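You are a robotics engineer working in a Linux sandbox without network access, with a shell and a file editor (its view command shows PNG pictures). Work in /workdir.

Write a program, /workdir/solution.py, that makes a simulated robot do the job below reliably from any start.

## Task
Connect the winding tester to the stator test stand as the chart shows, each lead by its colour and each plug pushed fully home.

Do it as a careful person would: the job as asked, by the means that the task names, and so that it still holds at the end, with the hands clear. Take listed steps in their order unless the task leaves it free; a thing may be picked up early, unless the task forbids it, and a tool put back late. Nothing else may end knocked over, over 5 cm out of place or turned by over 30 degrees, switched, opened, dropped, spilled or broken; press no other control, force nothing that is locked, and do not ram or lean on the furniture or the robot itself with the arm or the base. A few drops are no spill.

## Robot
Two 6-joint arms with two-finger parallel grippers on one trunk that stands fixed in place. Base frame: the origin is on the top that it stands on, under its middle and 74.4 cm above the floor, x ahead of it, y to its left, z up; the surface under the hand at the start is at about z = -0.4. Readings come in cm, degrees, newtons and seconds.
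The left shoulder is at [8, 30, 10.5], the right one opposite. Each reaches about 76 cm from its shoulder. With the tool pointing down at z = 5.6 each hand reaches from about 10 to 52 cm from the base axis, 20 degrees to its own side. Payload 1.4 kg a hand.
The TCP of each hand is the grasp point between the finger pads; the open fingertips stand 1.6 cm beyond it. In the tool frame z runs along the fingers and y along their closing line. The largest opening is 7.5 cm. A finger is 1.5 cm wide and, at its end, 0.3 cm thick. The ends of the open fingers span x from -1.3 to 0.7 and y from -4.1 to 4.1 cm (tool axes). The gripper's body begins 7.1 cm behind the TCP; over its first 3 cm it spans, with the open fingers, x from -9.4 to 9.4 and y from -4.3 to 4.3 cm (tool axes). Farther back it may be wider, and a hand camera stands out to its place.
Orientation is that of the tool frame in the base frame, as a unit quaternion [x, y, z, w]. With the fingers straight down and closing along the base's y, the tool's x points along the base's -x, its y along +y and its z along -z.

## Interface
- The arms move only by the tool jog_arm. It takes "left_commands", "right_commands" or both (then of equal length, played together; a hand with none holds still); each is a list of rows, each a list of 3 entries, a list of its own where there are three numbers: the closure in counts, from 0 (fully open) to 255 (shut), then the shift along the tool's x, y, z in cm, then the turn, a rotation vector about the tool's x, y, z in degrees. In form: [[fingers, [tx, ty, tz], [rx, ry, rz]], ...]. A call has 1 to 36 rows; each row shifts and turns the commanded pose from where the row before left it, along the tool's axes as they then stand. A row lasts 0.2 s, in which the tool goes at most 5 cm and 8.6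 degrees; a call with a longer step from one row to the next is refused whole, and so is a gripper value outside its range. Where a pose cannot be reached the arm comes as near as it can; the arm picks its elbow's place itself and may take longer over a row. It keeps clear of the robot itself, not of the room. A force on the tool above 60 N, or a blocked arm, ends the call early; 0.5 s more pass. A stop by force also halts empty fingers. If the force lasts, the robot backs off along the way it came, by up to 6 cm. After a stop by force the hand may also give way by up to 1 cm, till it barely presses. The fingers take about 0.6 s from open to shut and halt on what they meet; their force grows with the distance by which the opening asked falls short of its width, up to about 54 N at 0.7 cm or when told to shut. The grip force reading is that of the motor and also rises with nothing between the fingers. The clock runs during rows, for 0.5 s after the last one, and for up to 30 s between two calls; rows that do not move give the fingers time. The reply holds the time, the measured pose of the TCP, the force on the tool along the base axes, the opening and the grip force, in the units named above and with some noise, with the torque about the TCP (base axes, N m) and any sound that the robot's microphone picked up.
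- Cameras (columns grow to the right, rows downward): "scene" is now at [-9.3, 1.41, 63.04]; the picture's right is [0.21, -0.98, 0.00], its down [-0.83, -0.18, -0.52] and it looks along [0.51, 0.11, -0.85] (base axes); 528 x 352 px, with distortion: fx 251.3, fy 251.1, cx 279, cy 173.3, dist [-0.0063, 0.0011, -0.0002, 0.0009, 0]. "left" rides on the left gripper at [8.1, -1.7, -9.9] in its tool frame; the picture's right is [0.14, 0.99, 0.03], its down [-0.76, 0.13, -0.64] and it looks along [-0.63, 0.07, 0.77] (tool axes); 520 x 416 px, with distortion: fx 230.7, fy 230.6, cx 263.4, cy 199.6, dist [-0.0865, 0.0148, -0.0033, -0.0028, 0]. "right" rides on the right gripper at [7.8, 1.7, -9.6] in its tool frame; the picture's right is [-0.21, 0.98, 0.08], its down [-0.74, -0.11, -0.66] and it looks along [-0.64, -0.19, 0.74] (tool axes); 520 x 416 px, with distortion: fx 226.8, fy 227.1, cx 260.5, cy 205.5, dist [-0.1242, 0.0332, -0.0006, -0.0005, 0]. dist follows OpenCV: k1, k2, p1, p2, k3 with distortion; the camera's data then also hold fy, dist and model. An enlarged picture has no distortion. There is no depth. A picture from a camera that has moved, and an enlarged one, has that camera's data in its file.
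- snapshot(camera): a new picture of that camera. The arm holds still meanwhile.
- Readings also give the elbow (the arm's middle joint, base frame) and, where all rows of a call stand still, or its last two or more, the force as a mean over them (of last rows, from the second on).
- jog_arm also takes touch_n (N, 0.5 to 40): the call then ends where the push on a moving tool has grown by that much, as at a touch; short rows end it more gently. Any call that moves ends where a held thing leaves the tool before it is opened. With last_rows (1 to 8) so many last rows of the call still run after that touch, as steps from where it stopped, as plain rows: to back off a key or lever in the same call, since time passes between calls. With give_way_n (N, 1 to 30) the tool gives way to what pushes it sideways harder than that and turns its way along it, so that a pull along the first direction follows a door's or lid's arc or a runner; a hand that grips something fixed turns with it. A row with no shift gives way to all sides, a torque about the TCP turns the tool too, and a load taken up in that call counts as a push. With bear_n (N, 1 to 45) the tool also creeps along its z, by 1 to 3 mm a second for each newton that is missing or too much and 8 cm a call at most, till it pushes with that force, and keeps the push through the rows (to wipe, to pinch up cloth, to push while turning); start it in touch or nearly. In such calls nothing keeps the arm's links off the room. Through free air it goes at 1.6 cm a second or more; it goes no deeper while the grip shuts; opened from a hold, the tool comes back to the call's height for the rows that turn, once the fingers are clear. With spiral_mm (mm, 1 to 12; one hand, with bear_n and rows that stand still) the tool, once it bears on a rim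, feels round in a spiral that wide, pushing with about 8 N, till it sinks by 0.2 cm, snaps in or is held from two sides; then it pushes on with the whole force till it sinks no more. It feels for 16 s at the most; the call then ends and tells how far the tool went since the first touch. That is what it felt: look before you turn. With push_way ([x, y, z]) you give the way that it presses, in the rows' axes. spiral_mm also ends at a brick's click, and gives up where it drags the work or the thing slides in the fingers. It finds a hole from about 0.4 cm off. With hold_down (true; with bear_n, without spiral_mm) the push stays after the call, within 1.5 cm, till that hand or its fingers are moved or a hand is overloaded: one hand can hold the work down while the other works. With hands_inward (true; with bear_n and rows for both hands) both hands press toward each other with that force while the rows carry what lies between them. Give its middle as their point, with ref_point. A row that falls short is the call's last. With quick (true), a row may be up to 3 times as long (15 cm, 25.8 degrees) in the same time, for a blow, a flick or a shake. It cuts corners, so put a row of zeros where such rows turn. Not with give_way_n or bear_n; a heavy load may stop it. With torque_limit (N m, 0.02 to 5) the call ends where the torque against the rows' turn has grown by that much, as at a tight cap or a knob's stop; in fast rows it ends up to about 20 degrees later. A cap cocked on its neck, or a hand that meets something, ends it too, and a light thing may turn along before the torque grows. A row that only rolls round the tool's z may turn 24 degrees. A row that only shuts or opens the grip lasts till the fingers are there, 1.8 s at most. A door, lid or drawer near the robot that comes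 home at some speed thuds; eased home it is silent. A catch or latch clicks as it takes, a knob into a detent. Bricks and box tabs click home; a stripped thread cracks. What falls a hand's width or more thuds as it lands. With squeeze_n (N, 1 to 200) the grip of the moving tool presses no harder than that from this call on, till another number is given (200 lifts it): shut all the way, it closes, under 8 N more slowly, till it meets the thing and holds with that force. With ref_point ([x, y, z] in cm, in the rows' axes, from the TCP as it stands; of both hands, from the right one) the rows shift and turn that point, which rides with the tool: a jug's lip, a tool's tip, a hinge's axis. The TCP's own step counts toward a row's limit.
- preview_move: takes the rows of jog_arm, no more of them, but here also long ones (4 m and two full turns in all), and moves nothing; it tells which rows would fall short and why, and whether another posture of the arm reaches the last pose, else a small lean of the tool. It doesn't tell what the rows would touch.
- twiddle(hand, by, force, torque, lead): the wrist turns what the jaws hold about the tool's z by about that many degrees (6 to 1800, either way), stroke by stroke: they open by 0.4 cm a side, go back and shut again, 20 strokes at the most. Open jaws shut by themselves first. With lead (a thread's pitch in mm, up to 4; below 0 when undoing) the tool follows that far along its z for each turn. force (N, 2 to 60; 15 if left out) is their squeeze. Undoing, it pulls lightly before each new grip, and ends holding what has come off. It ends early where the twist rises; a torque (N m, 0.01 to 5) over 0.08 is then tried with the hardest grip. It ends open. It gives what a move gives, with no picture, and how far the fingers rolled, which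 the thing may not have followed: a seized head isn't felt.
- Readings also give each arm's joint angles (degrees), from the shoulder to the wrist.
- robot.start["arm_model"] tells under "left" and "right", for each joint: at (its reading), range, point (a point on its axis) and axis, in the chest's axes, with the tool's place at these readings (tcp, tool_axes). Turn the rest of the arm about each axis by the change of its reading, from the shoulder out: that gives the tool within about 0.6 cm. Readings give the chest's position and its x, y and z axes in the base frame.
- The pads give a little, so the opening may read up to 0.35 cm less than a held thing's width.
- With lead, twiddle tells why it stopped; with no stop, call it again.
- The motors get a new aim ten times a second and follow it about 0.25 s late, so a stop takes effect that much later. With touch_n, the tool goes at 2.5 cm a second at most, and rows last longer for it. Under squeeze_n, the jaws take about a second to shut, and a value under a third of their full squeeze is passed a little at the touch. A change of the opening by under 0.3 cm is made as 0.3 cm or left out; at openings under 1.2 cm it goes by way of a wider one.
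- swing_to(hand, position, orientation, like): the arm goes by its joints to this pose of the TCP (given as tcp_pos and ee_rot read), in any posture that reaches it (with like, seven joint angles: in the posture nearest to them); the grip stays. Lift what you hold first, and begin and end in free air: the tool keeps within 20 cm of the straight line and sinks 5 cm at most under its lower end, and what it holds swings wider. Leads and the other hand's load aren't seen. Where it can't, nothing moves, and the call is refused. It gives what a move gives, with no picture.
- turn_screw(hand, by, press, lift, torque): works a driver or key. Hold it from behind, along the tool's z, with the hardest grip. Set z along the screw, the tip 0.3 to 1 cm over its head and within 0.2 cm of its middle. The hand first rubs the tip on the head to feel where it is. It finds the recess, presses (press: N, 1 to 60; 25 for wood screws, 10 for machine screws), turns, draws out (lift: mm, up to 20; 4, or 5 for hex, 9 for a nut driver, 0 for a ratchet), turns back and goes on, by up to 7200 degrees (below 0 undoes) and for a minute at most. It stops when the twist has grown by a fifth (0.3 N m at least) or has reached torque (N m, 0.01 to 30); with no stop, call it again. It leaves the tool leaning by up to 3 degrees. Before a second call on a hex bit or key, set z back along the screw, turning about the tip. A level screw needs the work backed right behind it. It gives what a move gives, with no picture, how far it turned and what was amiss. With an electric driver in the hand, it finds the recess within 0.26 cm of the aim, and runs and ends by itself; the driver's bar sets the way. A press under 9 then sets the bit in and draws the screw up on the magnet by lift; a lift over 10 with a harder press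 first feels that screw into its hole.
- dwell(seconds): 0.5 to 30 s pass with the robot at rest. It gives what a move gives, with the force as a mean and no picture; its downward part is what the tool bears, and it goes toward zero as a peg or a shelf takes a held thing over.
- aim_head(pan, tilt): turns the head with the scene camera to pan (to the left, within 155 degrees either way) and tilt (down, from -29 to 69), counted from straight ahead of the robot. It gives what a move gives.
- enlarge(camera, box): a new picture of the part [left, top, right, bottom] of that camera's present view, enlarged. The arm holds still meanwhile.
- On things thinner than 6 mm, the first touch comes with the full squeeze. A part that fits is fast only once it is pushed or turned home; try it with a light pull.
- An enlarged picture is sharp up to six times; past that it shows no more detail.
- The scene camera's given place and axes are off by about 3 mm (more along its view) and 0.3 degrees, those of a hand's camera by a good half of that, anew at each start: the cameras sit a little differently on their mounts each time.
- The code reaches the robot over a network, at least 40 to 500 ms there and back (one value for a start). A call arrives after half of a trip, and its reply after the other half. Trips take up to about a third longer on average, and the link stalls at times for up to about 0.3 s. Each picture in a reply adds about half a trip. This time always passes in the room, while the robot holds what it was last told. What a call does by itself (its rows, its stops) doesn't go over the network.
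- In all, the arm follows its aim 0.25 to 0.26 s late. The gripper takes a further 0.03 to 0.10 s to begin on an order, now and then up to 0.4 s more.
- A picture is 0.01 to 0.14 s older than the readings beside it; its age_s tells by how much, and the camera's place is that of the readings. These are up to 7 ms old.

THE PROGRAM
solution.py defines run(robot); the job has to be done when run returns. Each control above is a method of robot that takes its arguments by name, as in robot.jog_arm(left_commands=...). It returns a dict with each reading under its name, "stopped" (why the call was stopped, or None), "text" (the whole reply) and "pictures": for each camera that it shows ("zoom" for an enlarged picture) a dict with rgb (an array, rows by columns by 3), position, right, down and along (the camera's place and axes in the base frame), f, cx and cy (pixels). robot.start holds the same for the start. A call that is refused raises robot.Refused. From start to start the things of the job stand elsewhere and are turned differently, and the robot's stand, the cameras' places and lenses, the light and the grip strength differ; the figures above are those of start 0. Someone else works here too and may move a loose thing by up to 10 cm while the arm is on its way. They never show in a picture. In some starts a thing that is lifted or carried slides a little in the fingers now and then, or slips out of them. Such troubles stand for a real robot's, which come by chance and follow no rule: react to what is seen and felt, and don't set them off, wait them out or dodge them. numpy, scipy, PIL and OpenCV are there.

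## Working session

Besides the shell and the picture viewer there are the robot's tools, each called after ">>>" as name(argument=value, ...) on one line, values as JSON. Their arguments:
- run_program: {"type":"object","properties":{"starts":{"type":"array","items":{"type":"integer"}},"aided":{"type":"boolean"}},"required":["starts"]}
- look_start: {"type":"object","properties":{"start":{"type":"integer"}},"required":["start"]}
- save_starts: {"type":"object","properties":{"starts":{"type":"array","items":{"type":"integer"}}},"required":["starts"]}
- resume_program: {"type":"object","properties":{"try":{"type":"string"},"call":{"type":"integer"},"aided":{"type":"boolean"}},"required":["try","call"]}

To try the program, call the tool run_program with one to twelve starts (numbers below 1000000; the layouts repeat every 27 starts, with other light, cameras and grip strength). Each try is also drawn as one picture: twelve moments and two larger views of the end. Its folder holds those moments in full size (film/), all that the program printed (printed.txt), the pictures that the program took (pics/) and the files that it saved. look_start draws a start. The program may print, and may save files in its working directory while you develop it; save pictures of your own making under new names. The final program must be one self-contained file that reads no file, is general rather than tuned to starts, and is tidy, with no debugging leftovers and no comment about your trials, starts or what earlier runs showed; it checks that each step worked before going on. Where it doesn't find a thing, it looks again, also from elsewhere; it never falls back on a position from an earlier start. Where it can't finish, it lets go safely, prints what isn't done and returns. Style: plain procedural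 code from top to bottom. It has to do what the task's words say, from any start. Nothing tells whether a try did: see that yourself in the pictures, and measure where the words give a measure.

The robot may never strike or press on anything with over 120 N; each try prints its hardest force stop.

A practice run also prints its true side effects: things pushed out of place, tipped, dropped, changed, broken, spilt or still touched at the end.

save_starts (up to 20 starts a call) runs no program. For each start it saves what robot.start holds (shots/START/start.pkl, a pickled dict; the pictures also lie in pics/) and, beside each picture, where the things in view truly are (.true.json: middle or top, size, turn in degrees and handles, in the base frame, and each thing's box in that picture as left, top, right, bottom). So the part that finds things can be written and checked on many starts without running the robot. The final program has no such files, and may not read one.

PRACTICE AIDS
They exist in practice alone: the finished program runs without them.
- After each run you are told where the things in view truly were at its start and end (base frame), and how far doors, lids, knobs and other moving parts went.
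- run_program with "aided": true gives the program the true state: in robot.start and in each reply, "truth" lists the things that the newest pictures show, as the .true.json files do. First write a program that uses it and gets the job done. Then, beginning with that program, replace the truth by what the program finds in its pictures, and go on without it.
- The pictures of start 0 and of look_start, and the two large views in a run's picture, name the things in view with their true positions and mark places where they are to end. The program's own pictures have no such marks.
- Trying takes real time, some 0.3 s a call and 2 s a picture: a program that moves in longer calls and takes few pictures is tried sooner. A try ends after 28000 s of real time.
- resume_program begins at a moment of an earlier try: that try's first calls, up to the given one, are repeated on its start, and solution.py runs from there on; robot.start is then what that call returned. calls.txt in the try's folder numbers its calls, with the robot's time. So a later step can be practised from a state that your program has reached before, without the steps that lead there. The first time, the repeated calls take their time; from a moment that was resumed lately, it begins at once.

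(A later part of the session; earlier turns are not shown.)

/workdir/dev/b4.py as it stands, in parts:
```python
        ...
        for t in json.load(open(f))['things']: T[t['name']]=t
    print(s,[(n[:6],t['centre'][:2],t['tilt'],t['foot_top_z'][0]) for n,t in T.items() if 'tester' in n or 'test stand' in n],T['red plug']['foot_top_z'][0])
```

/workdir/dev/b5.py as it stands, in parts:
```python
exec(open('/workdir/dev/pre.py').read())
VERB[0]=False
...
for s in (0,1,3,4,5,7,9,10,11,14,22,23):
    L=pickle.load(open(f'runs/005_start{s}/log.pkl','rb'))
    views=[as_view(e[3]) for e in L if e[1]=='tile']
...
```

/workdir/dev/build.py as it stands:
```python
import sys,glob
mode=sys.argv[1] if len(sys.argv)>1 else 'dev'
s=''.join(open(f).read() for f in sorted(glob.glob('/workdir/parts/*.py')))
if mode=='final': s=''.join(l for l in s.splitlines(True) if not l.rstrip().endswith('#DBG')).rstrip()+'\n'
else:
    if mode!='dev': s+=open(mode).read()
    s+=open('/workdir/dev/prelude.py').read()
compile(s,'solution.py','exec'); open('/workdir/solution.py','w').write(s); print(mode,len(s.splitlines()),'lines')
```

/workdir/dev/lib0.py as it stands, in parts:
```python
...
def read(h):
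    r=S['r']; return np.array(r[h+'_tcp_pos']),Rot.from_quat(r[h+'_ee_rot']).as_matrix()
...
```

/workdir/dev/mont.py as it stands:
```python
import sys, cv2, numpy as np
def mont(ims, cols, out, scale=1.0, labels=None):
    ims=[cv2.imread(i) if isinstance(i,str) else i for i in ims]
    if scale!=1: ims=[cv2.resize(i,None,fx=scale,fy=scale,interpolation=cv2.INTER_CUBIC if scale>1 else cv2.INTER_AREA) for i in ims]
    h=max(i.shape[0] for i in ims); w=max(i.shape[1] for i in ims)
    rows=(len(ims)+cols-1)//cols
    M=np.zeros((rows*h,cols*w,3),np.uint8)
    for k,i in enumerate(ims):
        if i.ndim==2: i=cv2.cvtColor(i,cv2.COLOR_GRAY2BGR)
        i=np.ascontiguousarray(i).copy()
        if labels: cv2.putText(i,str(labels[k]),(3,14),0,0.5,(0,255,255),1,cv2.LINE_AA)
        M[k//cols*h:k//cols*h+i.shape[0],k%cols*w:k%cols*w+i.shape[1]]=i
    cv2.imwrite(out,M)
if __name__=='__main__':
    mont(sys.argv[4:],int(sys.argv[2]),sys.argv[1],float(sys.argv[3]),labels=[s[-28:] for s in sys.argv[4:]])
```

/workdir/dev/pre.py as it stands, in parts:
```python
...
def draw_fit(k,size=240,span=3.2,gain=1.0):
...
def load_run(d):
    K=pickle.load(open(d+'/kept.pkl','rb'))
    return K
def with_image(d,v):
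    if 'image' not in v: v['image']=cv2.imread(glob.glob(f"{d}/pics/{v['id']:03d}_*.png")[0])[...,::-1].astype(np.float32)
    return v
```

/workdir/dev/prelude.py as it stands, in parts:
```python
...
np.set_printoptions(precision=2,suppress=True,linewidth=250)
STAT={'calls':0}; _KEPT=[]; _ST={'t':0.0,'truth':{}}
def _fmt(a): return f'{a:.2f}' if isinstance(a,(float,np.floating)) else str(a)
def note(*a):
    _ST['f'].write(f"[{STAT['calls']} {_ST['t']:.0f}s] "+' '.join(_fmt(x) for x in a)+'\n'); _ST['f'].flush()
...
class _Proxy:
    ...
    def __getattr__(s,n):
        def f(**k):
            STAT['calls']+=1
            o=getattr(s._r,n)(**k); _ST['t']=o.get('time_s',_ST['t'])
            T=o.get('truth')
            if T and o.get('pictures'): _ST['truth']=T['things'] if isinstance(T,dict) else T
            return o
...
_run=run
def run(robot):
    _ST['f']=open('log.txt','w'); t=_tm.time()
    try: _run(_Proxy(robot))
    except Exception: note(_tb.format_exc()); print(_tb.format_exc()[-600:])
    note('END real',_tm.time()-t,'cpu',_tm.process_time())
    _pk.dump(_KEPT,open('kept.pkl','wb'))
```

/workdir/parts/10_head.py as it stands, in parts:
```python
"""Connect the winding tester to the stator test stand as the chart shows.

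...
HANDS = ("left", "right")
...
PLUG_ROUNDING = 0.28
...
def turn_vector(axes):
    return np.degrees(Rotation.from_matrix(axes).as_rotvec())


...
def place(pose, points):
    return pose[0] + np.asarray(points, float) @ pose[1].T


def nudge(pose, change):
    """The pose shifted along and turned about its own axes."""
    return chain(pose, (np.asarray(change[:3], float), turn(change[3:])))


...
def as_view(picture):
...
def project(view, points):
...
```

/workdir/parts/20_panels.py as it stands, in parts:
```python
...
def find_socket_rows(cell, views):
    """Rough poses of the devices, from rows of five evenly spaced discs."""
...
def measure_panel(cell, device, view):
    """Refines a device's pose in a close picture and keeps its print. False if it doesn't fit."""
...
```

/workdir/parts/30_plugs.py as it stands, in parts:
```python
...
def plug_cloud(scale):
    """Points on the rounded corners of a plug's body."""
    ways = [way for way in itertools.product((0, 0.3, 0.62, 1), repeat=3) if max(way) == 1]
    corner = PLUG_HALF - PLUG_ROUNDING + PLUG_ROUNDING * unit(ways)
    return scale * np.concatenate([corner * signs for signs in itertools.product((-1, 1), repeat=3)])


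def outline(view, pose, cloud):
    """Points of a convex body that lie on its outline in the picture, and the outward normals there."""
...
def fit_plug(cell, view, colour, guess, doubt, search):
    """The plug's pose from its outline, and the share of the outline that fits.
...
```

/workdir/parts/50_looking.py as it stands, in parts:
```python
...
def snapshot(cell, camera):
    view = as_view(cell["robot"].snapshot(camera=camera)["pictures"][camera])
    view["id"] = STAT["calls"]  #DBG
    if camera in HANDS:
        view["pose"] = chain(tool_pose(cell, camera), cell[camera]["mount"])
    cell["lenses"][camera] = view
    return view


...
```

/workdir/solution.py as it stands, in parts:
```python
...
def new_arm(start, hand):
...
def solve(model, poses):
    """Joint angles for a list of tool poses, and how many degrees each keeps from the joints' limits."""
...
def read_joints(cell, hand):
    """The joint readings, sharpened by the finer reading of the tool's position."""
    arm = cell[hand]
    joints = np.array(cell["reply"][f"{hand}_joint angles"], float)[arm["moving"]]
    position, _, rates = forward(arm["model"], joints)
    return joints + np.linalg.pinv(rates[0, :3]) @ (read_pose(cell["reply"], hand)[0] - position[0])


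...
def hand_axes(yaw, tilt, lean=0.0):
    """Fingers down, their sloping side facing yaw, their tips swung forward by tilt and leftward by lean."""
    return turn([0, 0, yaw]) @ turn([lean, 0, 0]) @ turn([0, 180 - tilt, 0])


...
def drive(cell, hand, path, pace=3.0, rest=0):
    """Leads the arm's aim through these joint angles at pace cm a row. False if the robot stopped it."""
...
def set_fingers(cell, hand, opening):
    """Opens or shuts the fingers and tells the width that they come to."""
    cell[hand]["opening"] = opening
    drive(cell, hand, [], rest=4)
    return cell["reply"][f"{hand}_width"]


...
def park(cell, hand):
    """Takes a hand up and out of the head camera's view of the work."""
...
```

```bash
cd /workdir && cat runs/009_start0/log.txt | cut -c1-220 | head -90; ls runs/009_start0/pics | grep png | tr '\n' ' '
```

```text
[2 4s] gauge left [-0.14  0.05 -0.15 -0.06 -0.13  0.01] [0.3  1.08 0.77 0.55 0.7  0.45]
[4 8s] gauge right [-0.14  0.   -0.24  0.01 -0.13  0.09] [0.28 0.91 0.61 0.34 0.66 0.6 ]
[13 10s] panel tester [ 47.25  13.86 -17.41   0.99] 0.07 0.10
[14 10s] panel stand [ 41.14 -18.67  -5.79   0.98] 0.06 0.12
[16 16s] sighting left True {'calls': 16, 'marks': 60, 'kept': 34, 'good': 33, 'med': 0.009}
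[16 16s] arm fit left [-0.39  0.53 -0.07  1.14  1.56 -1.96  0.41  0.06  0.09 -0.03  0.02 -0.   -0.07  0.38  0.12] 1.61
[18 19s] sighting left True {'calls': 18, 'marks': 60, 'kept': 30, 'good': 30, 'med': 0.009}
[18 19s] arm fit left [-0.47  0.71 -0.14  1.12  1.37 -2.16  0.43  0.11  0.08 -0.    0.03 -0.02 -0.03  0.24  0.12] 2.42
[20 23s] sighting left True {'calls': 20, 'marks': 60, 'kept': 35, 'good': 33, 'med': 0.014}
[20 23s] arm fit left [-0.79  0.79 -0.29  1.55  1.25 -2.29  0.55 -0.01  0.09 -0.01 -0.04 -0.01 -0.23  0.01  0.24] 3.63
[22 26s] sighting left True {'calls': 22, 'marks': 60, 'kept': 36, 'good': 35, 'med': 0.012}
[22 26s] arm fit left [-0.63  0.76 -0.23  1.62  1.22 -2.26  0.63  0.02  0.06  0.01 -0.03 -0.02 -0.24 -0.02  0.23] 5.31
[24 30s] sighting right True {'calls': 24, 'marks': 19, 'kept': 13, 'good': 13, 'med': 0.007}
[24 30s] arm fit right [ 0.04  0.19 -0.1  -0.96  0.16  0.8   0.1   0.1  -0.02 -0.01  0.01  0.01  0.09  0.01  0.04] 0.23
[26 32s] sighting right True {'calls': 26, 'marks': 19, 'kept': 14, 'good': 14, 'med': 0.009}
[26 32s] arm fit right [-0.12  0.29 -0.28 -0.81  0.08  0.82  0.16  0.16 -0.06  0.03  0.04 -0.    0.2  -0.07 -0.01] 0.98
[28 36s] sighting right True {'calls': 28, 'marks': 19, 'kept': 9, 'good': 9, 'med': 0.008}
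[28 36s] arm fit right [-0.3   0.02 -0.03 -1.07  0.13  0.64  0.06  0.22 -0.11  0.04  0.09 -0.    0.35  0.06 -0.1 ] 1.81
[30 39s] sighting right True {'calls': 30, 'marks': 19, 'kept': 16, 'good': 16, 'med': 0.006}
[30 39s] arm fit right [-0.28 -0.01  0.01 -1.02  0.08  0.64  0.12  0.2  -0.12  0.05  0.08 -0.    0.3   0.03 -0.09] 2.17
[36 39s] plug [ 26.81 -25.02   0.16] -73.11
[36 39s] (array([[  1.54,  -6.08, 136.35,  50.45,  89.87,  73.82]]), array([37.55]))
[37 46s] travel True
[38 46s] hover [ 26.73 -25.87  -1.04] [ -2.9    1.71 -72.72] 0.79
[40 50s]   settle right [-0.25 -0.22  0.28 -0.18 -0.19 -0.38] -> [-0.3  -0.14  0.08 -0.29 -0.23 -0.37] lead [-0.06  0.08  0.68 -0.1  -0.04  0.01]
[41 50s] low [ 26.72 -26.    -0.93] [ -2.39   0.91 -72.66] 0.77
[43 54s]   settle right [-0.21  0.7   1.16 -2.36  0.24 -0.29] -> [ 0.17  0.7   1.06 -2.26  0.47 -0.09] lead [-0.12  1.61  1.73 -2.6   1.12  0.2 ]
[44 55s]   settle right [ 0.17  0.7   1.06 -2.26  0.47 -0.09] -> [ 0.1   0.62  1.08 -2.27  0.45 -0.08] lead [-0.01  2.09  2.6  -3.54  1.48  0.  ]
[44 55s] rel [-0.16  0.13  1.87] [-0.    0.    1.19] [-1.9, -0.6, 17.0]
[46 58s] width 1.29
[48 60s] held [ 0.16 -0.18  1.58] [ -0.55 -48.71  -1.01] 0.59
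[51 68s]   settle right [ 0.15 -0.65 -0.36 -0.38  0.16  0.03] -> [ 0.38 -0.07 -0.33 -0.34  0.14  0.03] lead [ 0.29 -0.97 -0.93 -1.79  0.35  0.  ]
[52 69s]   settle right [ 0.38 -0.07 -0.33 -0.34  0.14  0.03] -> [ 0.19 -0.16 -0.31 -0.32  0.14  0.03] lead [ 0.47  0.41 -1.17 -1.81  0.36  0.  ]
[60 73s] plug [ 30.71 -23.06   0.16] -32.46
[61 79s] travel True
[62 79s] hover [ 31.06 -23.41  -0.22] [ -1.94  -2.37 -33.08] 0.84
[64 83s]   settle right [ 0.52 -2.73  1.63 -2.57  0.88  0.01] -> [ 0.59 -1.58  1.71 -2.13  0.82  0.1 ] lead [ 1.03 -2.54  3.62 -3.63  2.2   0.09]
[65 85s]   settle right [ 0.59 -1.58  1.71 -2.13  0.82  0.1 ] -> [ 0.4  -0.81  1.41 -1.81  0.75  0.1 ] lead [ 1.31 -2.72  3.39 -3.31  2.23  0.01]
[66 85s] low [ 31.08 -23.52  -0.1 ] [ -0.93  -1.8  -33.24] 0.75
[68 89s]   settle right [-0.1  -1.64  3.31 -5.83  0.13  0.29] -> [-0.07 -0.27  2.01 -4.39  0.22  0.58] lead [ 0.57 -2.37  4.01 -5.89  0.51  0.3 ]
[69 91s]   settle right [-0.07 -0.27  2.01 -4.39  0.22  0.58] -> [-0.11 -0.13  1.88 -4.26  0.14  0.59] lead [ 0.5  -2.27  3.88 -5.76  1.63  0.01]
[69 91s] rel [-0.22  0.53  1.79] [-0.2   0.    1.29] [0.4, 4.1, 4.2]
[71 93s] width 1.29
[73 95s] held [-0.14 -0.13  1.69] [ 0.39 -1.79 -0.24] 0.61
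[75 101s] side True
[76 101s] held [-0.23 -0.15  1.83] [ 0.73 -2.36  0.51] 0.69
[77 101s] cam {'calls': 77, 'marks': 19, 'kept': 14, 'good': 14, 'med': 0.007}
[77 101s] tip [-2.76  0.33 -0.85] [-0.64  2.01  0.82] panel [-0.04  0.04  0.14  0.06  0.09 -0.  ]
[79 104s]   settle right [-1.45 -0.39 -0.41 -1.55  0.51 -1.08] -> [ 1.01 -1.25  3.18 -2.08  0.72  0.02] lead [ 0.86 -3.4   2.06 -3.58  2.22 -0.58]
[80 106s]   settle right [ 1.01 -1.25  3.18 -2.08  0.72  0.02] -> [ 0.55 -1.5   1.83 -2.25  0.72  0.  ] lead [ 1.78 -3.65  3.83 -3.75  2.22 -0.01]
[81 107s]   settle right [ 0.55 -1.5   1.83 -2.25  0.72  0.  ] -> [ 0.14 -1.1   1.79 -2.34  0.61  0.02] lead [ 1.55 -3.25  3.79 -3.84  2.11  0.02]
[82 109s]   settle right [ 0.14 -1.1   1.79 -2.34  0.61  0.02] -> [ 0.14 -1.05  1.81 -2.4   0.62  0.01] lead [ 1.58 -3.2   3.81 -3.9   2.12  0.  ]
[83 109s] held [-0.24 -0.15  1.85] [ 0.93 -2.63  0.93] 0.69
[84 109s] cam {'calls': 84, 'marks': 19, 'kept': 16, 'good': 16, 'med': 0.008}
[84 109s] tip [-1.6   0.11 -0.09] [-0.51  1.37  0.7 ] panel [-0.04  0.    0.15  0.07  0.04 -0.13]
[86 112s]   settle right [-1.1   0.75 -0.1  -2.29  0.28 -0.67] -> [ 0.3  -3.48  2.29 -2.54  0.27  0.24] lead [ 0.71 -1.52  2.06 -4.04  1.77 -0.34]
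[87 114s]   settle right [ 0.3  -3.48  2.29 -2.54  0.27  0.24] -> [-0.02 -0.77  2.06 -2.76  0.27  0.24] lead [ 1.43 -2.92  4.06 -4.26  1.77  0.11]
[88 116s]   settle right [-0.02 -0.77  2.06 -2.76  0.27  0.24] -> [ 0.08 -0.8   2.11 -2.81  0.28  0.23] lead [ 1.08 -2.95  4.11 -4.31  1.78  0.1 ]
[89 117s]   settle right [ 0.08 -0.8   2.11 -2.81  0.28  0.23] -> [-0.16 -0.98  2.18 -2.64  0.25  0.24] lead [ 1.27 -3.13  4.18 -4.14  1.75  0.11]
[90 117s] held [-0.25 -0.15  1.87] [ 0.97 -2.75  1.24] 0.69
[91 117s] cam {'calls': 91, 'marks': 19, 'kept': 18, 'good': 18, 'med': 0.008}
[91 117s] tip [-0.53  0.24  0.18] [-0.82  1.1   0.78] panel [-0.06 -0.03  0.14  0.01  0.06 -0.12]
[93 120s]   settle right [-0.23 -0.68  1.82 -2.31  0.36  0.47] -> [ 0.09 -0.78  2.04 -2.69  0.4  -0.43] lead [ 0.61 -2.93  4.04 -4.19  1.9   0.16]
[94 122s]   settle right [ 0.09 -0.78  2.04 -2.69  0.4  -0.43] -> [-0.17 -0.94  1.96 -2.43  0.39 -0.33] lead [ 1.13 -3.09  3.96 -3.93  1.89 -0.72]
[95 124s]   settle right [-0.17 -0.94  1.96 -2.43  0.39 -0.33] -> [ 0.14 -0.98  2.   -2.63  0.38  0.07] lead [ 0.68 -3.13  4.   -4.13  1.88 -0.58]
[96 126s]   settle right [ 0.14 -0.98  2.   -2.63  0.38  0.07] -> [-0.12 -0.99  1.82 -2.31  0.36  0.08] lead [ 1.05 -3.14  3.82 -3.81  1.86 -0.17]
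[97 126s] held [-0.26 -0.15  1.88] [ 0.95 -2.83  1.38] 0.69
[98 126s] cam {'calls': 98, 'marks': 19, 'kept': 18, 'good': 18, 'med': 0.008}
[98 126s] tip [-0.54  0.21 -0.02] [-0.83  1.2   0.59] panel [-0.03 -0.08  0.14  0.03  0.1  -0.23]
[100 128s]   settle right [-0.36 -0.77  1.5  -2.12  0.26  0.14] -> [-0.1  -0.89  1.75 -2.66  0.28  0.13] lead [ 0.45 -3.04  3.75 -4.16  1.78 -0.18]
[101 130s]   settle right [-0.1  -0.89  1.75 -2.66  0.28  0.13] -> [ 0.2  -0.87  1.76 -2.69  0.29  0.13] lead [ 0.67 -3.02  3.76 -4.19  1.79 -0.17]
[102 132s]   settle right [ 0.2  -0.87  1.76 -2.69  0.29  0.13] -> [-0.08 -0.88  1.77 -2.68  0.28  0.13] lead [ 1.   -3.03  3.77 -4.18  1.78 -0.17]
[103 134s]   settle right [-0.08 -0.88  1.77 -2.68  0.28  0.13] -> [ 0.2  -0.87  1.72 -2.44  0.29  0.12] lead [ 0.73 -3.02  3.72 -3.94  1.79 -0.18]
[104 134s] held [-0.26 -0.15  1.88] [ 0.89 -2.85  1.33] 0.69
[105 134s] cam {'calls': 105, 'marks': 19, 'kept': 17, 'good': 17, 'med': 0.006}
[105 134s] tip [-0.46  0.01  0.01] [-1.02  1.41  0.22] panel [ 0.02 -0.22  0.12  0.06  0.03 -0.46]
[107 137s]   settle right [-0.06 -0.91  1.85 -2.64  0.22  0.07] -> [ 0.02 -0.9   1.71 -2.52  0.21  0.08] lead [ 0.56 -3.05  3.71 -4.02  1.71 -0.16]
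[108 138s]   settle right [ 0.02 -0.9   1.71 -2.52  0.21  0.08] -> [-0.   -0.94  1.88 -2.73  0.23  0.08] lead [ 0.76 -3.09  3.88 -4.23  1.73 -0.18]
[109 140s]   settle right [-0.   -0.94  1.88 -2.73  0.23  0.08] -> [ 0.03 -0.97  1.93 -2.48  0.21  0.07] lead [ 0.81 -3.12  3.93 -3.98  1.71 -0.18]
[110 142s]   settle right [ 0.03 -0.97  1.93 -2.48  0.21  0.07] -> [ 0.11 -0.9   2.01 -2.83  0.31  0.08] lead [ 0.87 -3.05  4.01 -4.33  1.81 -0.17]
[111 144s] push 0 0 [ 0.01 -0.31  0.12] [-1.01  1.06 -0.2 ] [0.8, 1.78, 0.45] None []
[113 146s] push -0.30 0 [-0.04 -0.14 -0.38] [-0.69  2.03  0.36] [-1.72, 0.27, 1.23] None []
[115 148s] push -0.60 0 [-0.06 -0.07 -1.25] [-1.06  3.09  0.68] [-2.18, 0.09, 1.05] None []
[117 150s] push -1 0 [ 0.42 -0.07 -1.19] [-1.03  3.07  0.47] [-4.87, -2.51, -0.78] None []
[119 152s] push -1.40 0 [ 0.46  0.12 -1.31] [-1.39  4.28  1.19] [-7.41, -2.81, -1.3] None []
[121 154s] push -1.80 0 [ 0.49  0.17 -1.4 ] [-1.37  4.9   1.53] [-8.19, -2.82, -0.58] None []
[123 156s] push -1.80 2 [ 0.49  0.13 -1.39] [-1.48  5.    1.49] [-8.26, -2.52, -0.86] None []
[125 158s] push -1.80 4 [ 0.52  0.13 -1.37] [-1.36  5.07  1.36] [-9.81, -2.53, -1.26] None []
[127 160s] push -1.80 6 [ 0.57  0.14 -1.37] [-1.12  5.23  1.31] [-11.55, -2.64, -1.79] None []
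[129 162s] push -1.80 8 [ 0.59  0.13 -1.36] [-1.2   5.31  1.29] [-12.63, -2.18, -2.76] None []
000_left.png 000_right.png 000_scene.png 007_scene.png 008_zoom.png 009_zoom.png 010_zoom.png 011_zoom.png 012_zoom.png 013_zoom.png 014_zoom.png 015_zoom.png 018_left.png 020_left.png 023_left.png 025_left.png 028_right.png 030_right.png 033_right.png 035_right.png 036_zoom.png 037_zoom.png 038_zoom.png 039_zoom.png 040_zoom.png 041_zoom.png 044_zoom.png 048_zoom.png 053_zoom.png 057_zoom.png 066_zoom.png 067_zoom.png 068_zoom.png 069_zoom.png 070_zoom.png 071_zoom.png 074_zoom.png 079_zoom.png 084_zoom.png 087_zoom.png 091_zoom.png 092_right.png 093_zoom.png 099_zoom.png 100_right.png 102_zoom.png 108_zoom.png 109_right.png 110_zoom.png 116_zoom.png 117_right.png 118_zoom.png 124_zoom.png 125_right.png 126_zoom.png 133_zoom.png 136_zoom.png 138_zoom.png 140_zoom.png 142_zoom.png 145_zoom.png 147_zoom.png 149_zoom.png 151_zoom.png 154_zoom.png 156_zoom.png 158_zoom.png 159_left.png 164_zoom.png 165_zoom.png 166_zoom.png 167_zoom.png 168_zoom.png 169_zoom.png 170_zoom.png 171_zoom.png 174_zoom.png 177_zoom.png 182_zoom.png 185_zoom.png 193_zoom.png 194_zoom.png 195_zoom.png 196_zoom.png 197_zoom.png 198_zoom.png 201_zoom.png 205_zoom.png 210_zoom.png 213_zoom.png 216_zoom.png 217_left.png 218_zoom.png 224_zoom.png 225_left.png 226_zoom.png 232_zoom.png 233_left.png 234_zoom.png 239_zoom.png 240_left.png 241_zoom.png 247_zoom.png 248_left.png 249_zoom.png 256_zoom.png 258_zoom.png 260_zoom.png 262_zoom.png 264_zoom.png 266_zoom.png 268_zoom.png 270_zoom.png 273_zoom.png 275_zoom.png 277_zoom.png 279_zoom.png 280_right.png 284_zoom.png 285_zoom.png 
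```

```bash
cd /workdir && sed -n '1,30p;48,62p' runs/009_start0/calls.txt | cut -c1-200; python3 dev/mont.py view/m1.png 4 0.75 runs/009_start0/pics/{044,048,053,057,074,079,084,087,092,125,126,145}_*.png
```

```text
1 2.1 s jog_arm
2 4.2 s jog_arm
3 6.4 s jog_arm
4 8.5 s jog_arm
5 9.9 s aim_head
6 10.1 s snapshot
7 10.4 s enlarge
8 10.8 s enlarge
9 11.1 s enlarge
10 11.4 s enlarge
11 11.8 s enlarge
12 12.1 s enlarge
13 13.3 s enlarge
14 13.7 s enlarge
15 16.2 s jog_arm
16 16.4 s snapshot
17 19.4 s jog_arm
18 19.6 s snapshot
19 23.1 s jog_arm
20 23.4 s snapshot
21 26.3 s jog_arm
22 26.5 s snapshot
23 29.6 s jog_arm
24 29.9 s snapshot
25 32.5 s jog_arm
26 32.7 s snapshot
27 35.8 s jog_arm
28 36.0 s snapshot
29 38.6 s jog_arm
30 38.8 s snapshot
48 60.3 s enlarge
49 63.6 s jog_arm
50 65.7 s jog_arm
51 67.5 s jog_arm
52 69.2 s jog_arm
53 70.7 s jog_arm
54 73.0 s jog_arm
55 73.3 s enlarge
56 73.6 s enlarge
57 74.0 s enlarge
58 74.3 s enlarge
59 74.6 s enlarge
60 75.0 s enlarge
61 78.7 s jog_arm
62 78.9 s enlarge
```

View /workdir/view/m1.png

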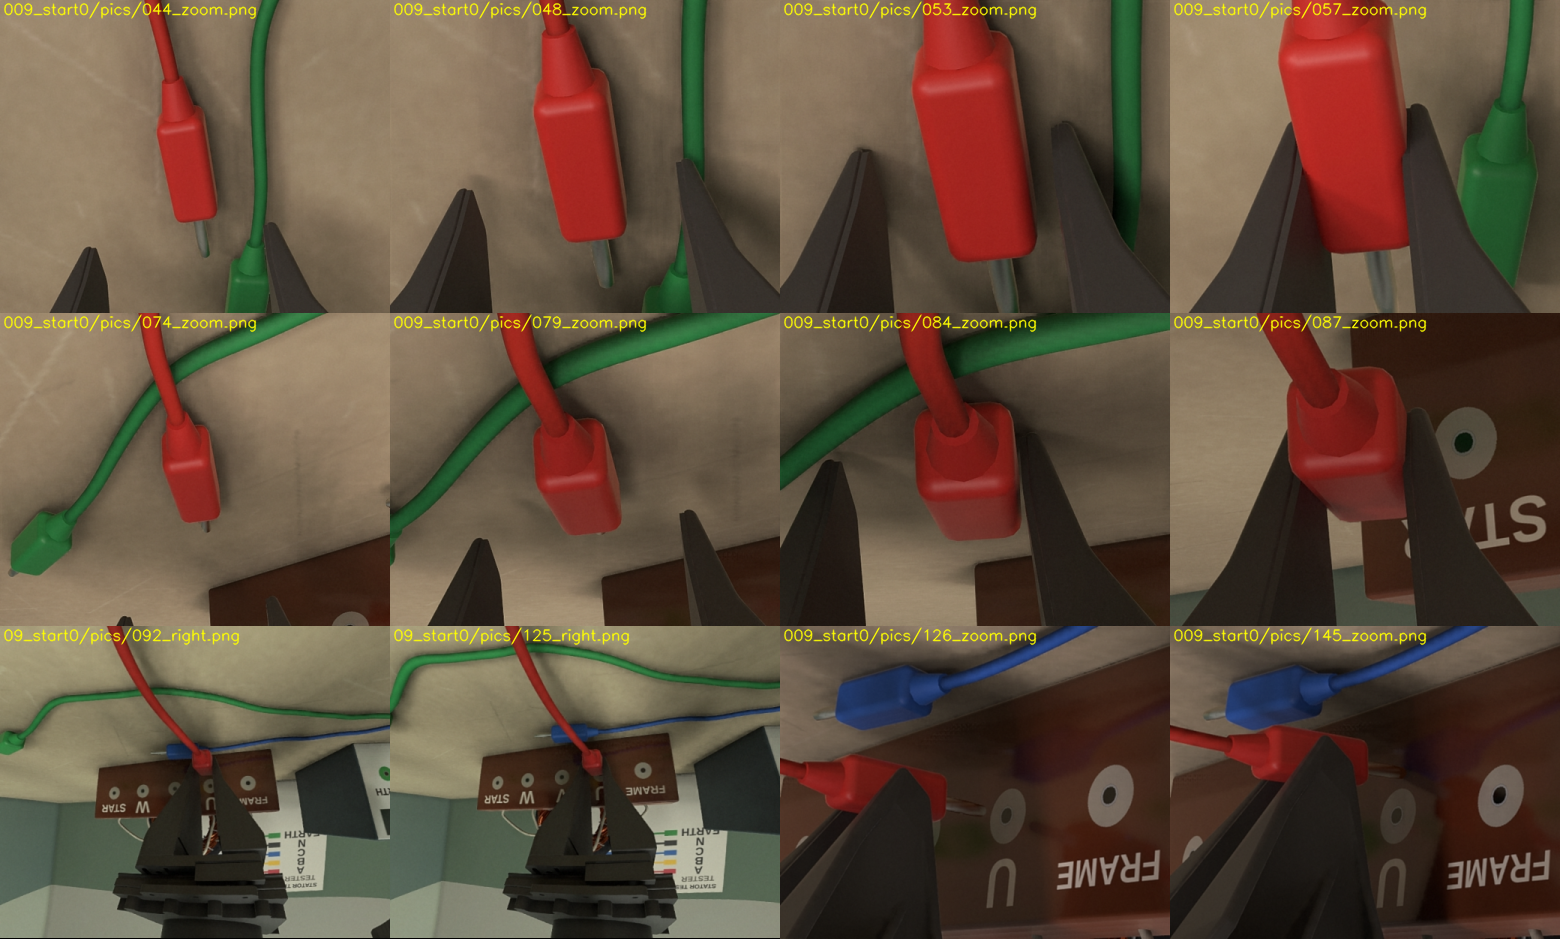

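```bash
cd /workdir && python3 - <<'E'
s=open('dev/e6.py').read()
open('dev/x0.py','w').write(s[:s.index('def run(robot)')])
p='dev/prelude.py'; s=open(p).read()
s=s.replace("            T=o.get('truth')","            STAT['pics']+=bool(o.get('pictures'))\n            T=o.get('truth')").replace("STAT={'calls':0}","STAT={'calls':0,'pics':0}")
open(p,'w').write(s)
p='parts/50_looking.py'; s=open(p).read().replace('STAT["calls"]','STAT["pics"]'); open(p,'w').write(s)
p='dev/pre.py'; s=open(p).read()
s=s[:s.index('def with_image')]+'''def pic_file(d,i):
    return sorted([f for f in glob.glob(d+'/pics/*.png') if not os.path.basename(f).startswith('000_')],key=lambda f:int(os.path.basename(f).split('_')[0]))[i-1]
def with_image(d,v):
    if 'image' not in v: v['image']=cv2.imread(pic_file(d,v['id']))[...,::-1].astype(np.float32)
    return v
'''
open(p,'w').write(s)
p='dev/build.py'; s=open(p).read().replace("s+=open(mode).read()","s+=''.join(open(f).read() for f in sys.argv[1:])"); open(p,'w').write(s)
E
cat > dev/e7.py <<'E'
def probe(cell,h,tag):
    arm=cell[h]; middle,rock=arm['aim'],3.0*np.array([1,1,-1,1,1,1]); b=[]
    for way in (1,-1):
        drive(cell,h,[middle-way*rock/2,middle+way*rock],pace=1.,rest=3); b.append(arm['aim']-read_joints(cell,h))
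    drive(cell,h,[middle])
    note(tag,'q',middle.round(),'bias',np.mean(b,0),'half',np.abs(b[0]-b[1])/2)
def run(robot):
    cell={'robot':robot,'reply':robot.start,'table':-0.55,'devices':{},'lenses':{}}
    for h in HANDS: cell[h]=new_arm(robot.start,h)
    for h in HANDS: park(cell,h)
    h='right'; arm=cell[h]
    go=lambda p,yaw,tilt,**k: drive(cell,h,solve(arm['model'],[(np.array(p,float),hand_axes(yaw,tilt))])[0],rest=2,**k)
    note(robot.preview_move(right_commands=[[0,[0,0,0],[0,0,0]]]))
    note(robot.preview_move(right_commands=[[0,[-100,0,0],[0,0,0]]])['text'])
    probe(cell,h,'park')
    go([28,-25,8],0,0); probe(cell,h,'A')
    go([28,-25,8],-70,0); probe(cell,h,'yaw')
    go([33,-14,6],-6,40); probe(cell,h,'tilt')
    go([28,-25,8],0,0); probe(cell,h,'A')
    set_fingers(cell,h,0); probe(cell,h,'shut')
    set_fingers(cell,h,2); probe(cell,h,'open')
    for z in (1,0,-1,-2):
        go([31,-22,3],0,0); go([31,-22,z],0,0,pace=.5); note(z,cell['reply']['right_tcp_pos'],cell['reply']['right_mean force'])
        drive(cell,h,[],rest=3); note(z,cell['reply']['right_tcp_pos'],cell['reply']['right_mean force'])
        go([28,-25,8],0,0); probe(cell,h,'pressed')
E
python3 dev/build.py dev/x0.py dev/e7.py
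```

```text
dev/x0.py 896 lines
```

>>> run_program(starts=[0])

```text
start 0: the program ran to its end; ended at 112 s after 61 calls; force stops 0; side effects: none; picture: runs/010_start0/film.png
truly, at the start (base frame, cm): red test lead middle [29.7, -1.5, -0.1]; red plug middle [34.5, 23.6, 0.3], turned -155.0 degrees; red plug middle [26.2, -25.6, 0.3], turned -178.0 degrees; yellow test lead middle [20.8, 9.6, -0.1]; yellow plug middle [22.6, 35.0, 0.3], turned -155.0 degrees; yellow plug middle [21.7, -16.2, 0.3], turned -84.0 degrees; blue test lead middle [39.2, 8.8, -0.1]; blue plug middle [42.8, 34.1, 0.3], turned -35.0 degrees; blue plug middle [36.9, -16.9, 0.3], turned -52.0 degrees; black test lead middle [24.5, 2.0, -0.1]; black plug middle [28.8, 26.2, 0.3], turned -85.0 degrees; black plug middle [13.9, -19.6, 0.3], turned -178.0 degrees; green test lead middle [34.1, -6.0, 0.0]; green plug middle [42.7, 18.6, 0.3], turned -144.0 degrees; green plug middle [28.9, -30.7, 0.3], turned -22.0 degrees; stator test stand middle [46.5, -19.6, 6.7], turned -96.0 degrees
truly, at the end (base frame, cm): red test lead middle [29.7, -1.5, -0.1]; red plug middle [34.5, 23.6, 0.3], turned -155.0 degrees; red plug middle [26.2, -25.6, 0.3], turned -178.0 degrees; yellow test lead middle [20.8, 9.6, -0.1]; yellow plug middle [22.6, 35.0, 0.3], turned -155.0 degrees; yellow plug middle [21.7, -16.2, 0.3], turned -84.0 degrees; blue test lead middle [39.2, 8.8, -0.1]; blue plug middle [42.8, 34.1, 0.3], turned -35.0 degrees; blue plug middle [36.9, -16.9, 0.3], turned -52.0 degrees; black test lead middle [24.5, 2.0, -0.1]; black plug middle [28.8, 26.2, 0.3], turned -85.0 degrees; black plug middle [13.9, -19.6, 0.3], turned -178.0 degrees; green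 test lead middle [34.1, -6.0, 0.0]; green plug middle [42.7, 18.6, 0.3], turned -144.0 degrees; green plug middle [28.9, -30.7, 0.3], turned -22.0 degrees; stator test stand middle [46.5, -19.6, 6.7], turned -96.0 degrees
```

```bash
cd /workdir && cat runs/010_start0/log.txt | cut -c1-900
```

```text
[2 4s] gauge left [-0.14  0.05 -0.15 -0.06 -0.13  0.01] [0.3  1.08 0.77 0.55 0.7  0.45]
[4 8s] gauge right [-0.04  0.03 -0.16  0.01 -0.05 -0.  ] [0.24 0.86 0.53 0.31 0.56 0.5 ]
[5 8s] {'stopped': None, 'text': 'every row is in reach', 'every row is in reach': '', 'pictures': {}}
[6 8s] right hand would fall short: row 1 (row 1: joint 4 at its end (1 is at the shoulder); short by 93.7 cm and 0.0 degrees; no clear posture reaches the last pose from here)
[9 14s] park q [-3. 22. 78. 78. 85. -3.] bias [-0.   -0.16  0.15 -0.13 -0.08  0.09] half [0.31 0.95 0.55 0.25 0.64 0.5 ]
[13 22s] A q [ 11.   0. 115.  65.  90.  11.] bias [-0.02 -0.19  0.15 -0.03 -0.19 -0.01] half [0.39 0.79 0.92 0.59 0.61 0.4 ]
[17 30s] yaw q [  2.  -7. 122.  66.  90.  72.] bias [ 0.06  0.06 -0.2   0.11 -0.    0.05] half [0.48 0.58 0.75 0.31 0.68 0.46]
[21 38s] tilt q [ 40.  -8. 132.  26. 118.  39.] bias [-0.08 -0.08 -0.29  0.21 -0.23 -0.03] half [0.32 1.04 1.16 0.76 0.76 0.6 ]
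[25 45s] A q [ 11.   0. 115.  65.  90.  11.] bias [ 0.02  0.02 -0.14  0.06 -0.02  0.05] half [0.53 1.01 1.1  0.59 0.78 0.46]
[29 52s] shut q [ 11.   0. 115.  65.  90.  11.] bias [-0.01  0.07 -0.1  -0.   -0.03 -0.14] half [0.37 0.62 0.65 0.28 0.69 0.55]
[33 60s] open q [ 11.   0. 115.  65.  90.  11.] bias [-0.02 -0.12  0.01  0.   -0.02 -0.15] half [0.34 0.74 0.74 0.38 0.71 0.65]
[35 64s] 1 [31.37, -21.8, 1.66] [0.11, -1.04, 2.38]
[36 65s] 1 [31.37, -21.8, 1.66] [0.16, -0.87, 2.47]
[40 72s] pressed q [ 11.   0. 115.  65.  90.  11.] bias [-0.14  0.01 -0.21  0.15 -0.01 -0.1 ] half [0.37 0.87 0.95 0.52 0.58 0.51]
[42 76s] 0 [31.35, -21.91, 1.43] [-0.72, 0.96, 10.2]
[43 78s] 0 [31.35, -21.91, 1.43] [-0.32, 0.52, 10.35]
[47 85s] pressed q [ 11.   0. 115.  65.  90.  11.] bias [-0.39  0.06 -0.15  0.01 -0.06 -0.4 ] half [0.43 0.72 0.81 0.37 0.62 0.61]
[49 89s] -1 [31.46, -21.95, 1.22] [-2.9, 1.1, 15.66]
[50 91s] -1 [31.46, -21.95, 1.22] [-3.15, 1.33, 15.48]
[54 98s] pressed q [ 11.   0. 115.  65.  90.  11.] bias [-0.37  0.13 -0.33  0.06 -0.12 -0.49] half [0.42 0.75 0.78 0.37 0.58 0.61]
[56 103s] -2 [31.45, -21.93, 1.11] [-3.87, 1.0, 21.98]
[57 104s] -2 [31.45, -21.93, 1.11] [-3.91, 1.26, 22.38]
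[61 112s] pressed q [ 11.   0. 115.  65.  90.  11.] bias [-0.39 -0.08 -0.17 -0.01 -0.11 -0.5 ] half [0.5  0.83 0.88 0.44 0.6  0.6 ]
[61 112s] END real 66.27 cpu 0.66
```

```bash
cd /workdir && cat > dev/b6.py <<'E'
exec(open('/workdir/dev/pre.py').read())
VERB[0]=False
for s in (0,5,7,9,10,11,14,22,23):
    L=pickle.load(open(f'runs/005_start{s}/log.pkl','rb'))
    views=[as_view(e[3]) for e in L if e[1]=='tile']
    T=[e[5] for e in L if e[1]=='scene'][0]; T={t['name']:t for t in (T['things'] if isinstance(T,dict) else T)}
    cell={'table':T['red plug']['foot_top_z'][0]}
    D=find_socket_rows(cell,views)
    for k,d in D.items(): measure_panel(cell,d,[as_view(l[3]) for l in L if l[1]==k][0])
    print(s,[round(float(d['scale']),4) for d in (D['tester'],D['stand'])],round(T['stator test stand']['size'][0]/24,4),T['stator test stand']['size'],T['winding tester']['size'],T['red plug']['size'])
d='runs/009_start0'; K=[k for k in load_run(d) if k['kind']=='fit']
calls=[int(l.split()[0]) for l in open(d+'/calls.txt') if 'snap' in l or 'enl' in l]
K=[k for k in K if k['search']>.55]
for k in K: k['view']['id']=calls.index(k['view']['id'])+1; with_image(d,k['view'])
K=[k for k in K if k['search']>.7]
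print(len(K))
for it in range(4):
    R=[]
    for k in K:
        p,q=fit_plug({'scale':.975},k['view'],'red',k['pose'],[1,1,1,9,9,9],.3); k['pose']=p; R.append(KEPT[-1]); k['q']=q
    def f(x):
        global PLUG_HALF,PLUG_ROUNDING
        PLUG_HALF=np.array([x[0],.7,.7]); PLUG_ROUNDING=x[1]; e=[]
        for i,k in enumerate(R):
            pose=nudge(k['pose'],x[2+6*i:8+6*i]); px=project(k['view'],place(pose,plug_cloud(.975)))
            e.append(((px@k['n'].T).max(0)-(k['edges']*k['n']).sum(1))*k['weight'])
        return np.concatenate(e)
    for k in R: k['n']=outline(k['view'],k['pose'],plug_cloud(.975))[1]
    r=least_squares(f,np.r_[PLUG_HALF[0],PLUG_ROUNDING,np.zeros(6*len(R))],loss='cauchy',f_scale=.5); f(r.x)
    print(r.x[:2].tolist(),np.median(abs(r.fun)),[round(k['q'],2) for k in K])
for k in R: print(k['pose'][0],turn_vector(k['pose'][1]))
mont([draw_fit(k,400,3) for k in R],3,'view/m1.png')
E
python3 dev/b6.py
```

```text
Traceback (most recent call last):
  File "/workdir/dev/b6.py", line 10, in <module>
    print(s,[round(float(d['scale']),4) for d in (D['tester'],D['stand'])],round(T['stator test stand']['size'][0]/24,4),T['stator test stand']['size'],T['winding tester']['size'],T['red plug']['size'])
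                                                                                 ~^^^^^^^^^^^^^^^^^^^^^
KeyError: 'stator test stand'
```

View /workdir/view/m1.png

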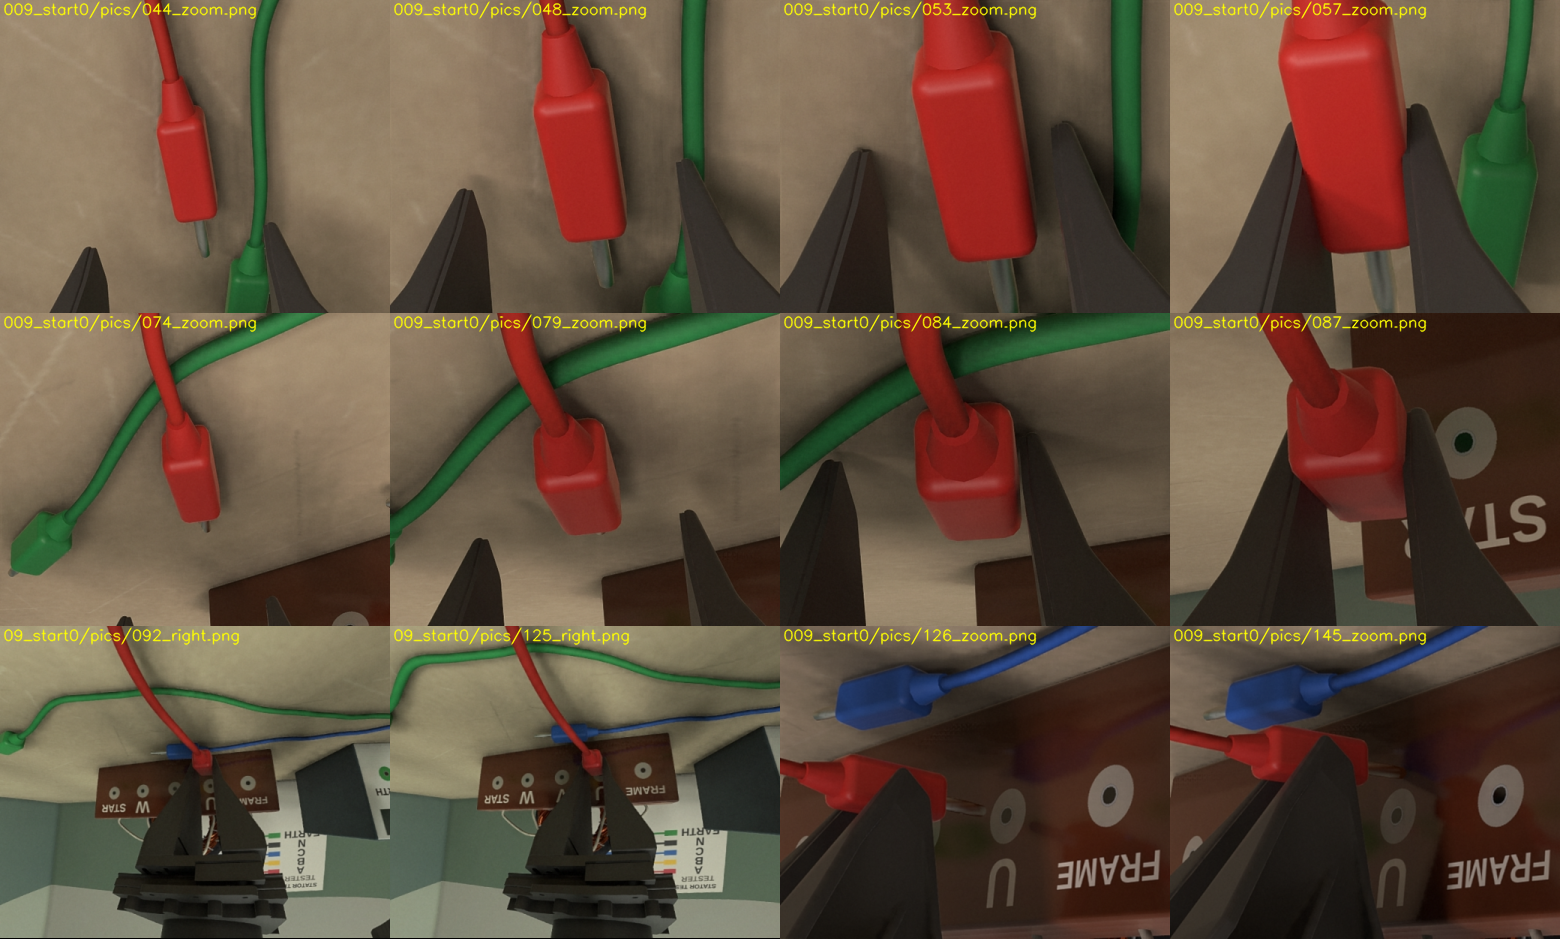

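```bash
cd /workdir && python3 - <<'E'
s=open('dev/b6.py').read()
s=s.replace("T=[e[5] for e in L if e[1]=='scene'][0]; T={t['name']:t for t in (T['things'] if isinstance(T,dict) else T)}","T={t['name']:t for e in L if e[0]!='state' for t in (e[5]['things'] if isinstance(e[5],dict) else e[5])}").replace("T['winding tester']['size']","T.get('winding tester',{}).get('size')")
open('dev/b6.py','w').write(s)
E
python3 dev/b6.py
```

```text
0 [0.985, 0.9805] 0.975 [23.4, 12.7, 14.2] [23.4, 12.7, 10.9] [1.4, 1.4, 6.0]
5 [1.0084, 1.0065] 0.9958 [23.9, 13.0, 14.6] [23.9, 13.0, 11.2] [1.4, 1.4, 6.2]
7 [0.9392, 0.9354] 0.9292 [22.3, 12.1, 13.5] [22.3, 12.1, 10.4] [1.3, 1.3, 5.8]
9 [0.99, 0.9914] 0.9833 [23.6, 12.8, 14.3] [23.6, 12.8, 11.0] [1.4, 1.4, 6.1]
10 [0.981, 0.9809] 0.9625 [23.1, 12.5, 14.1] [23.1, 12.5, 10.8] [1.3, 1.3, 6.0]
11 [0.9554, 0.9563] 0.9458 [22.7, 12.3, 13.8] [22.7, 12.3, 10.6] [1.3, 1.3, 5.9]
14 [0.9867, 0.9768] 0.975 [23.4, 12.7, 14.2] [23.4, 12.7, 10.9] [1.4, 1.4, 6.0]
22 [0.9455, 0.9483] 0.9375 [22.5, 12.2, 13.7] [22.5, 12.2, 10.5] [1.3, 1.3, 5.8]Traceback (most recent call last):
  File "/workdir/dev/b6.py", line 10, in <module>
    print(s,[round(float(d['scale']),4) for d in (D['tester'],D['stand'])],round(T['stator test stand']['size'][0]/24,4),T['stator test stand']['size'],T.get('winding tester',{}).get('size'),T['red plug']['size'])
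                                                                                 ~^^^^^^^^^^^^^^^^^^^^^
KeyError: 'stator test stand'
```

```bash
cd /workdir && sed -i 's/^SOCKET_PITCH = .*/SOCKET_PITCH = 4.445/; s/^SOCKET_HEIGHT = .*/SOCKET_HEIGHT = 3.89/; s/^DISC_RADIUS = .*/DISC_RADIUS = 0.88/' parts/10_head.py && python3 - <<'E'
s=open('dev/b6.py').read()
s=s.replace("for s in (0,5,7,9,10,11,14,22,23):","for s in ():").replace(".7,.7]",".695,.695]")
open('dev/b6.py','w').write(s)
E
python3 dev/b6.py
```

```text
12
[1.682521403749766, 0.31622971281076684] 0.23496125508769694 [np.float32(0.79), np.float32(0.78), np.float32(0.76), np.float32(0.79), np.float32(0.7), np.float32(0.9), np.float32(0.79), np.float32(0.67), np.float32(0.75), np.float32(0.88), np.float32(0.68), np.float32(0.78)]
[1.6989944981928964, 0.316486036652101] 0.21889623630642063 [np.float32(0.84), np.float32(0.83), np.float32(0.84), np.float32(0.78), np.float32(0.7), np.float32(0.9), np.float32(0.86), np.float32(0.8), np.float32(0.79), np.float32(0.88), np.float32(0.68), np.float32(0.76)]
[1.705300224661124, 0.3158200849714467] 0.2038761785979375 [np.float32(0.85), np.float32(0.84), np.float32(0.83), np.float32(0.84), np.float32(0.69), np.float32(0.9), np.float32(0.86), np.float32(0.81), np.float32(0.8), np.float32(0.86), np.float32(0.68), np.float32(0.81)]
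[1.712098107405636, 0.3168166641491531] 0.221579772880105 [np.float32(0.85), np.float32(0.84), np.float32(0.83), np.float32(0.83), np.float32(0.68), np.float32(0.9), np.float32(0.86), np.float32(0.8), np.float32(0.81), np.float32(0.88), np.float32(0.68), np.float32(0.8)]
[ 26.65 -25.28  -0.18] [ -3.23   2.2  -73.  ]
[ 26.63 -25.33  -0.17] [ -3.72   1.73 -73.03]
[ 26.64 -25.32  -0.18] [ -3.97   1.86 -73.16]
[ 30.71 -23.11   0.08] [  0.77  -0.94 -33.55]
[ 30.87 -23.38  -0.  ] [ -1.14  -1.32 -34.39]
[ 30.62 -23.17   0.14] [ -0.09   0.24 -34.52]
[34.72 24.14 -0.1 ] [-1.26 -1.37 84.67]
[34.71 24.15 -0.23] [ 3.99  0.68 84.78]
[34.72 24.07 -0.15] [-1.41  1.46 85.09]
[33.12 20.79  0.3 ] [ 0.95 -0.47 21.72]
[32.94 20.86  0.31] [ 0.23  0.12 25.67]
[32.85 20.99  0.04] [-1.22  8.26 26.22]
```

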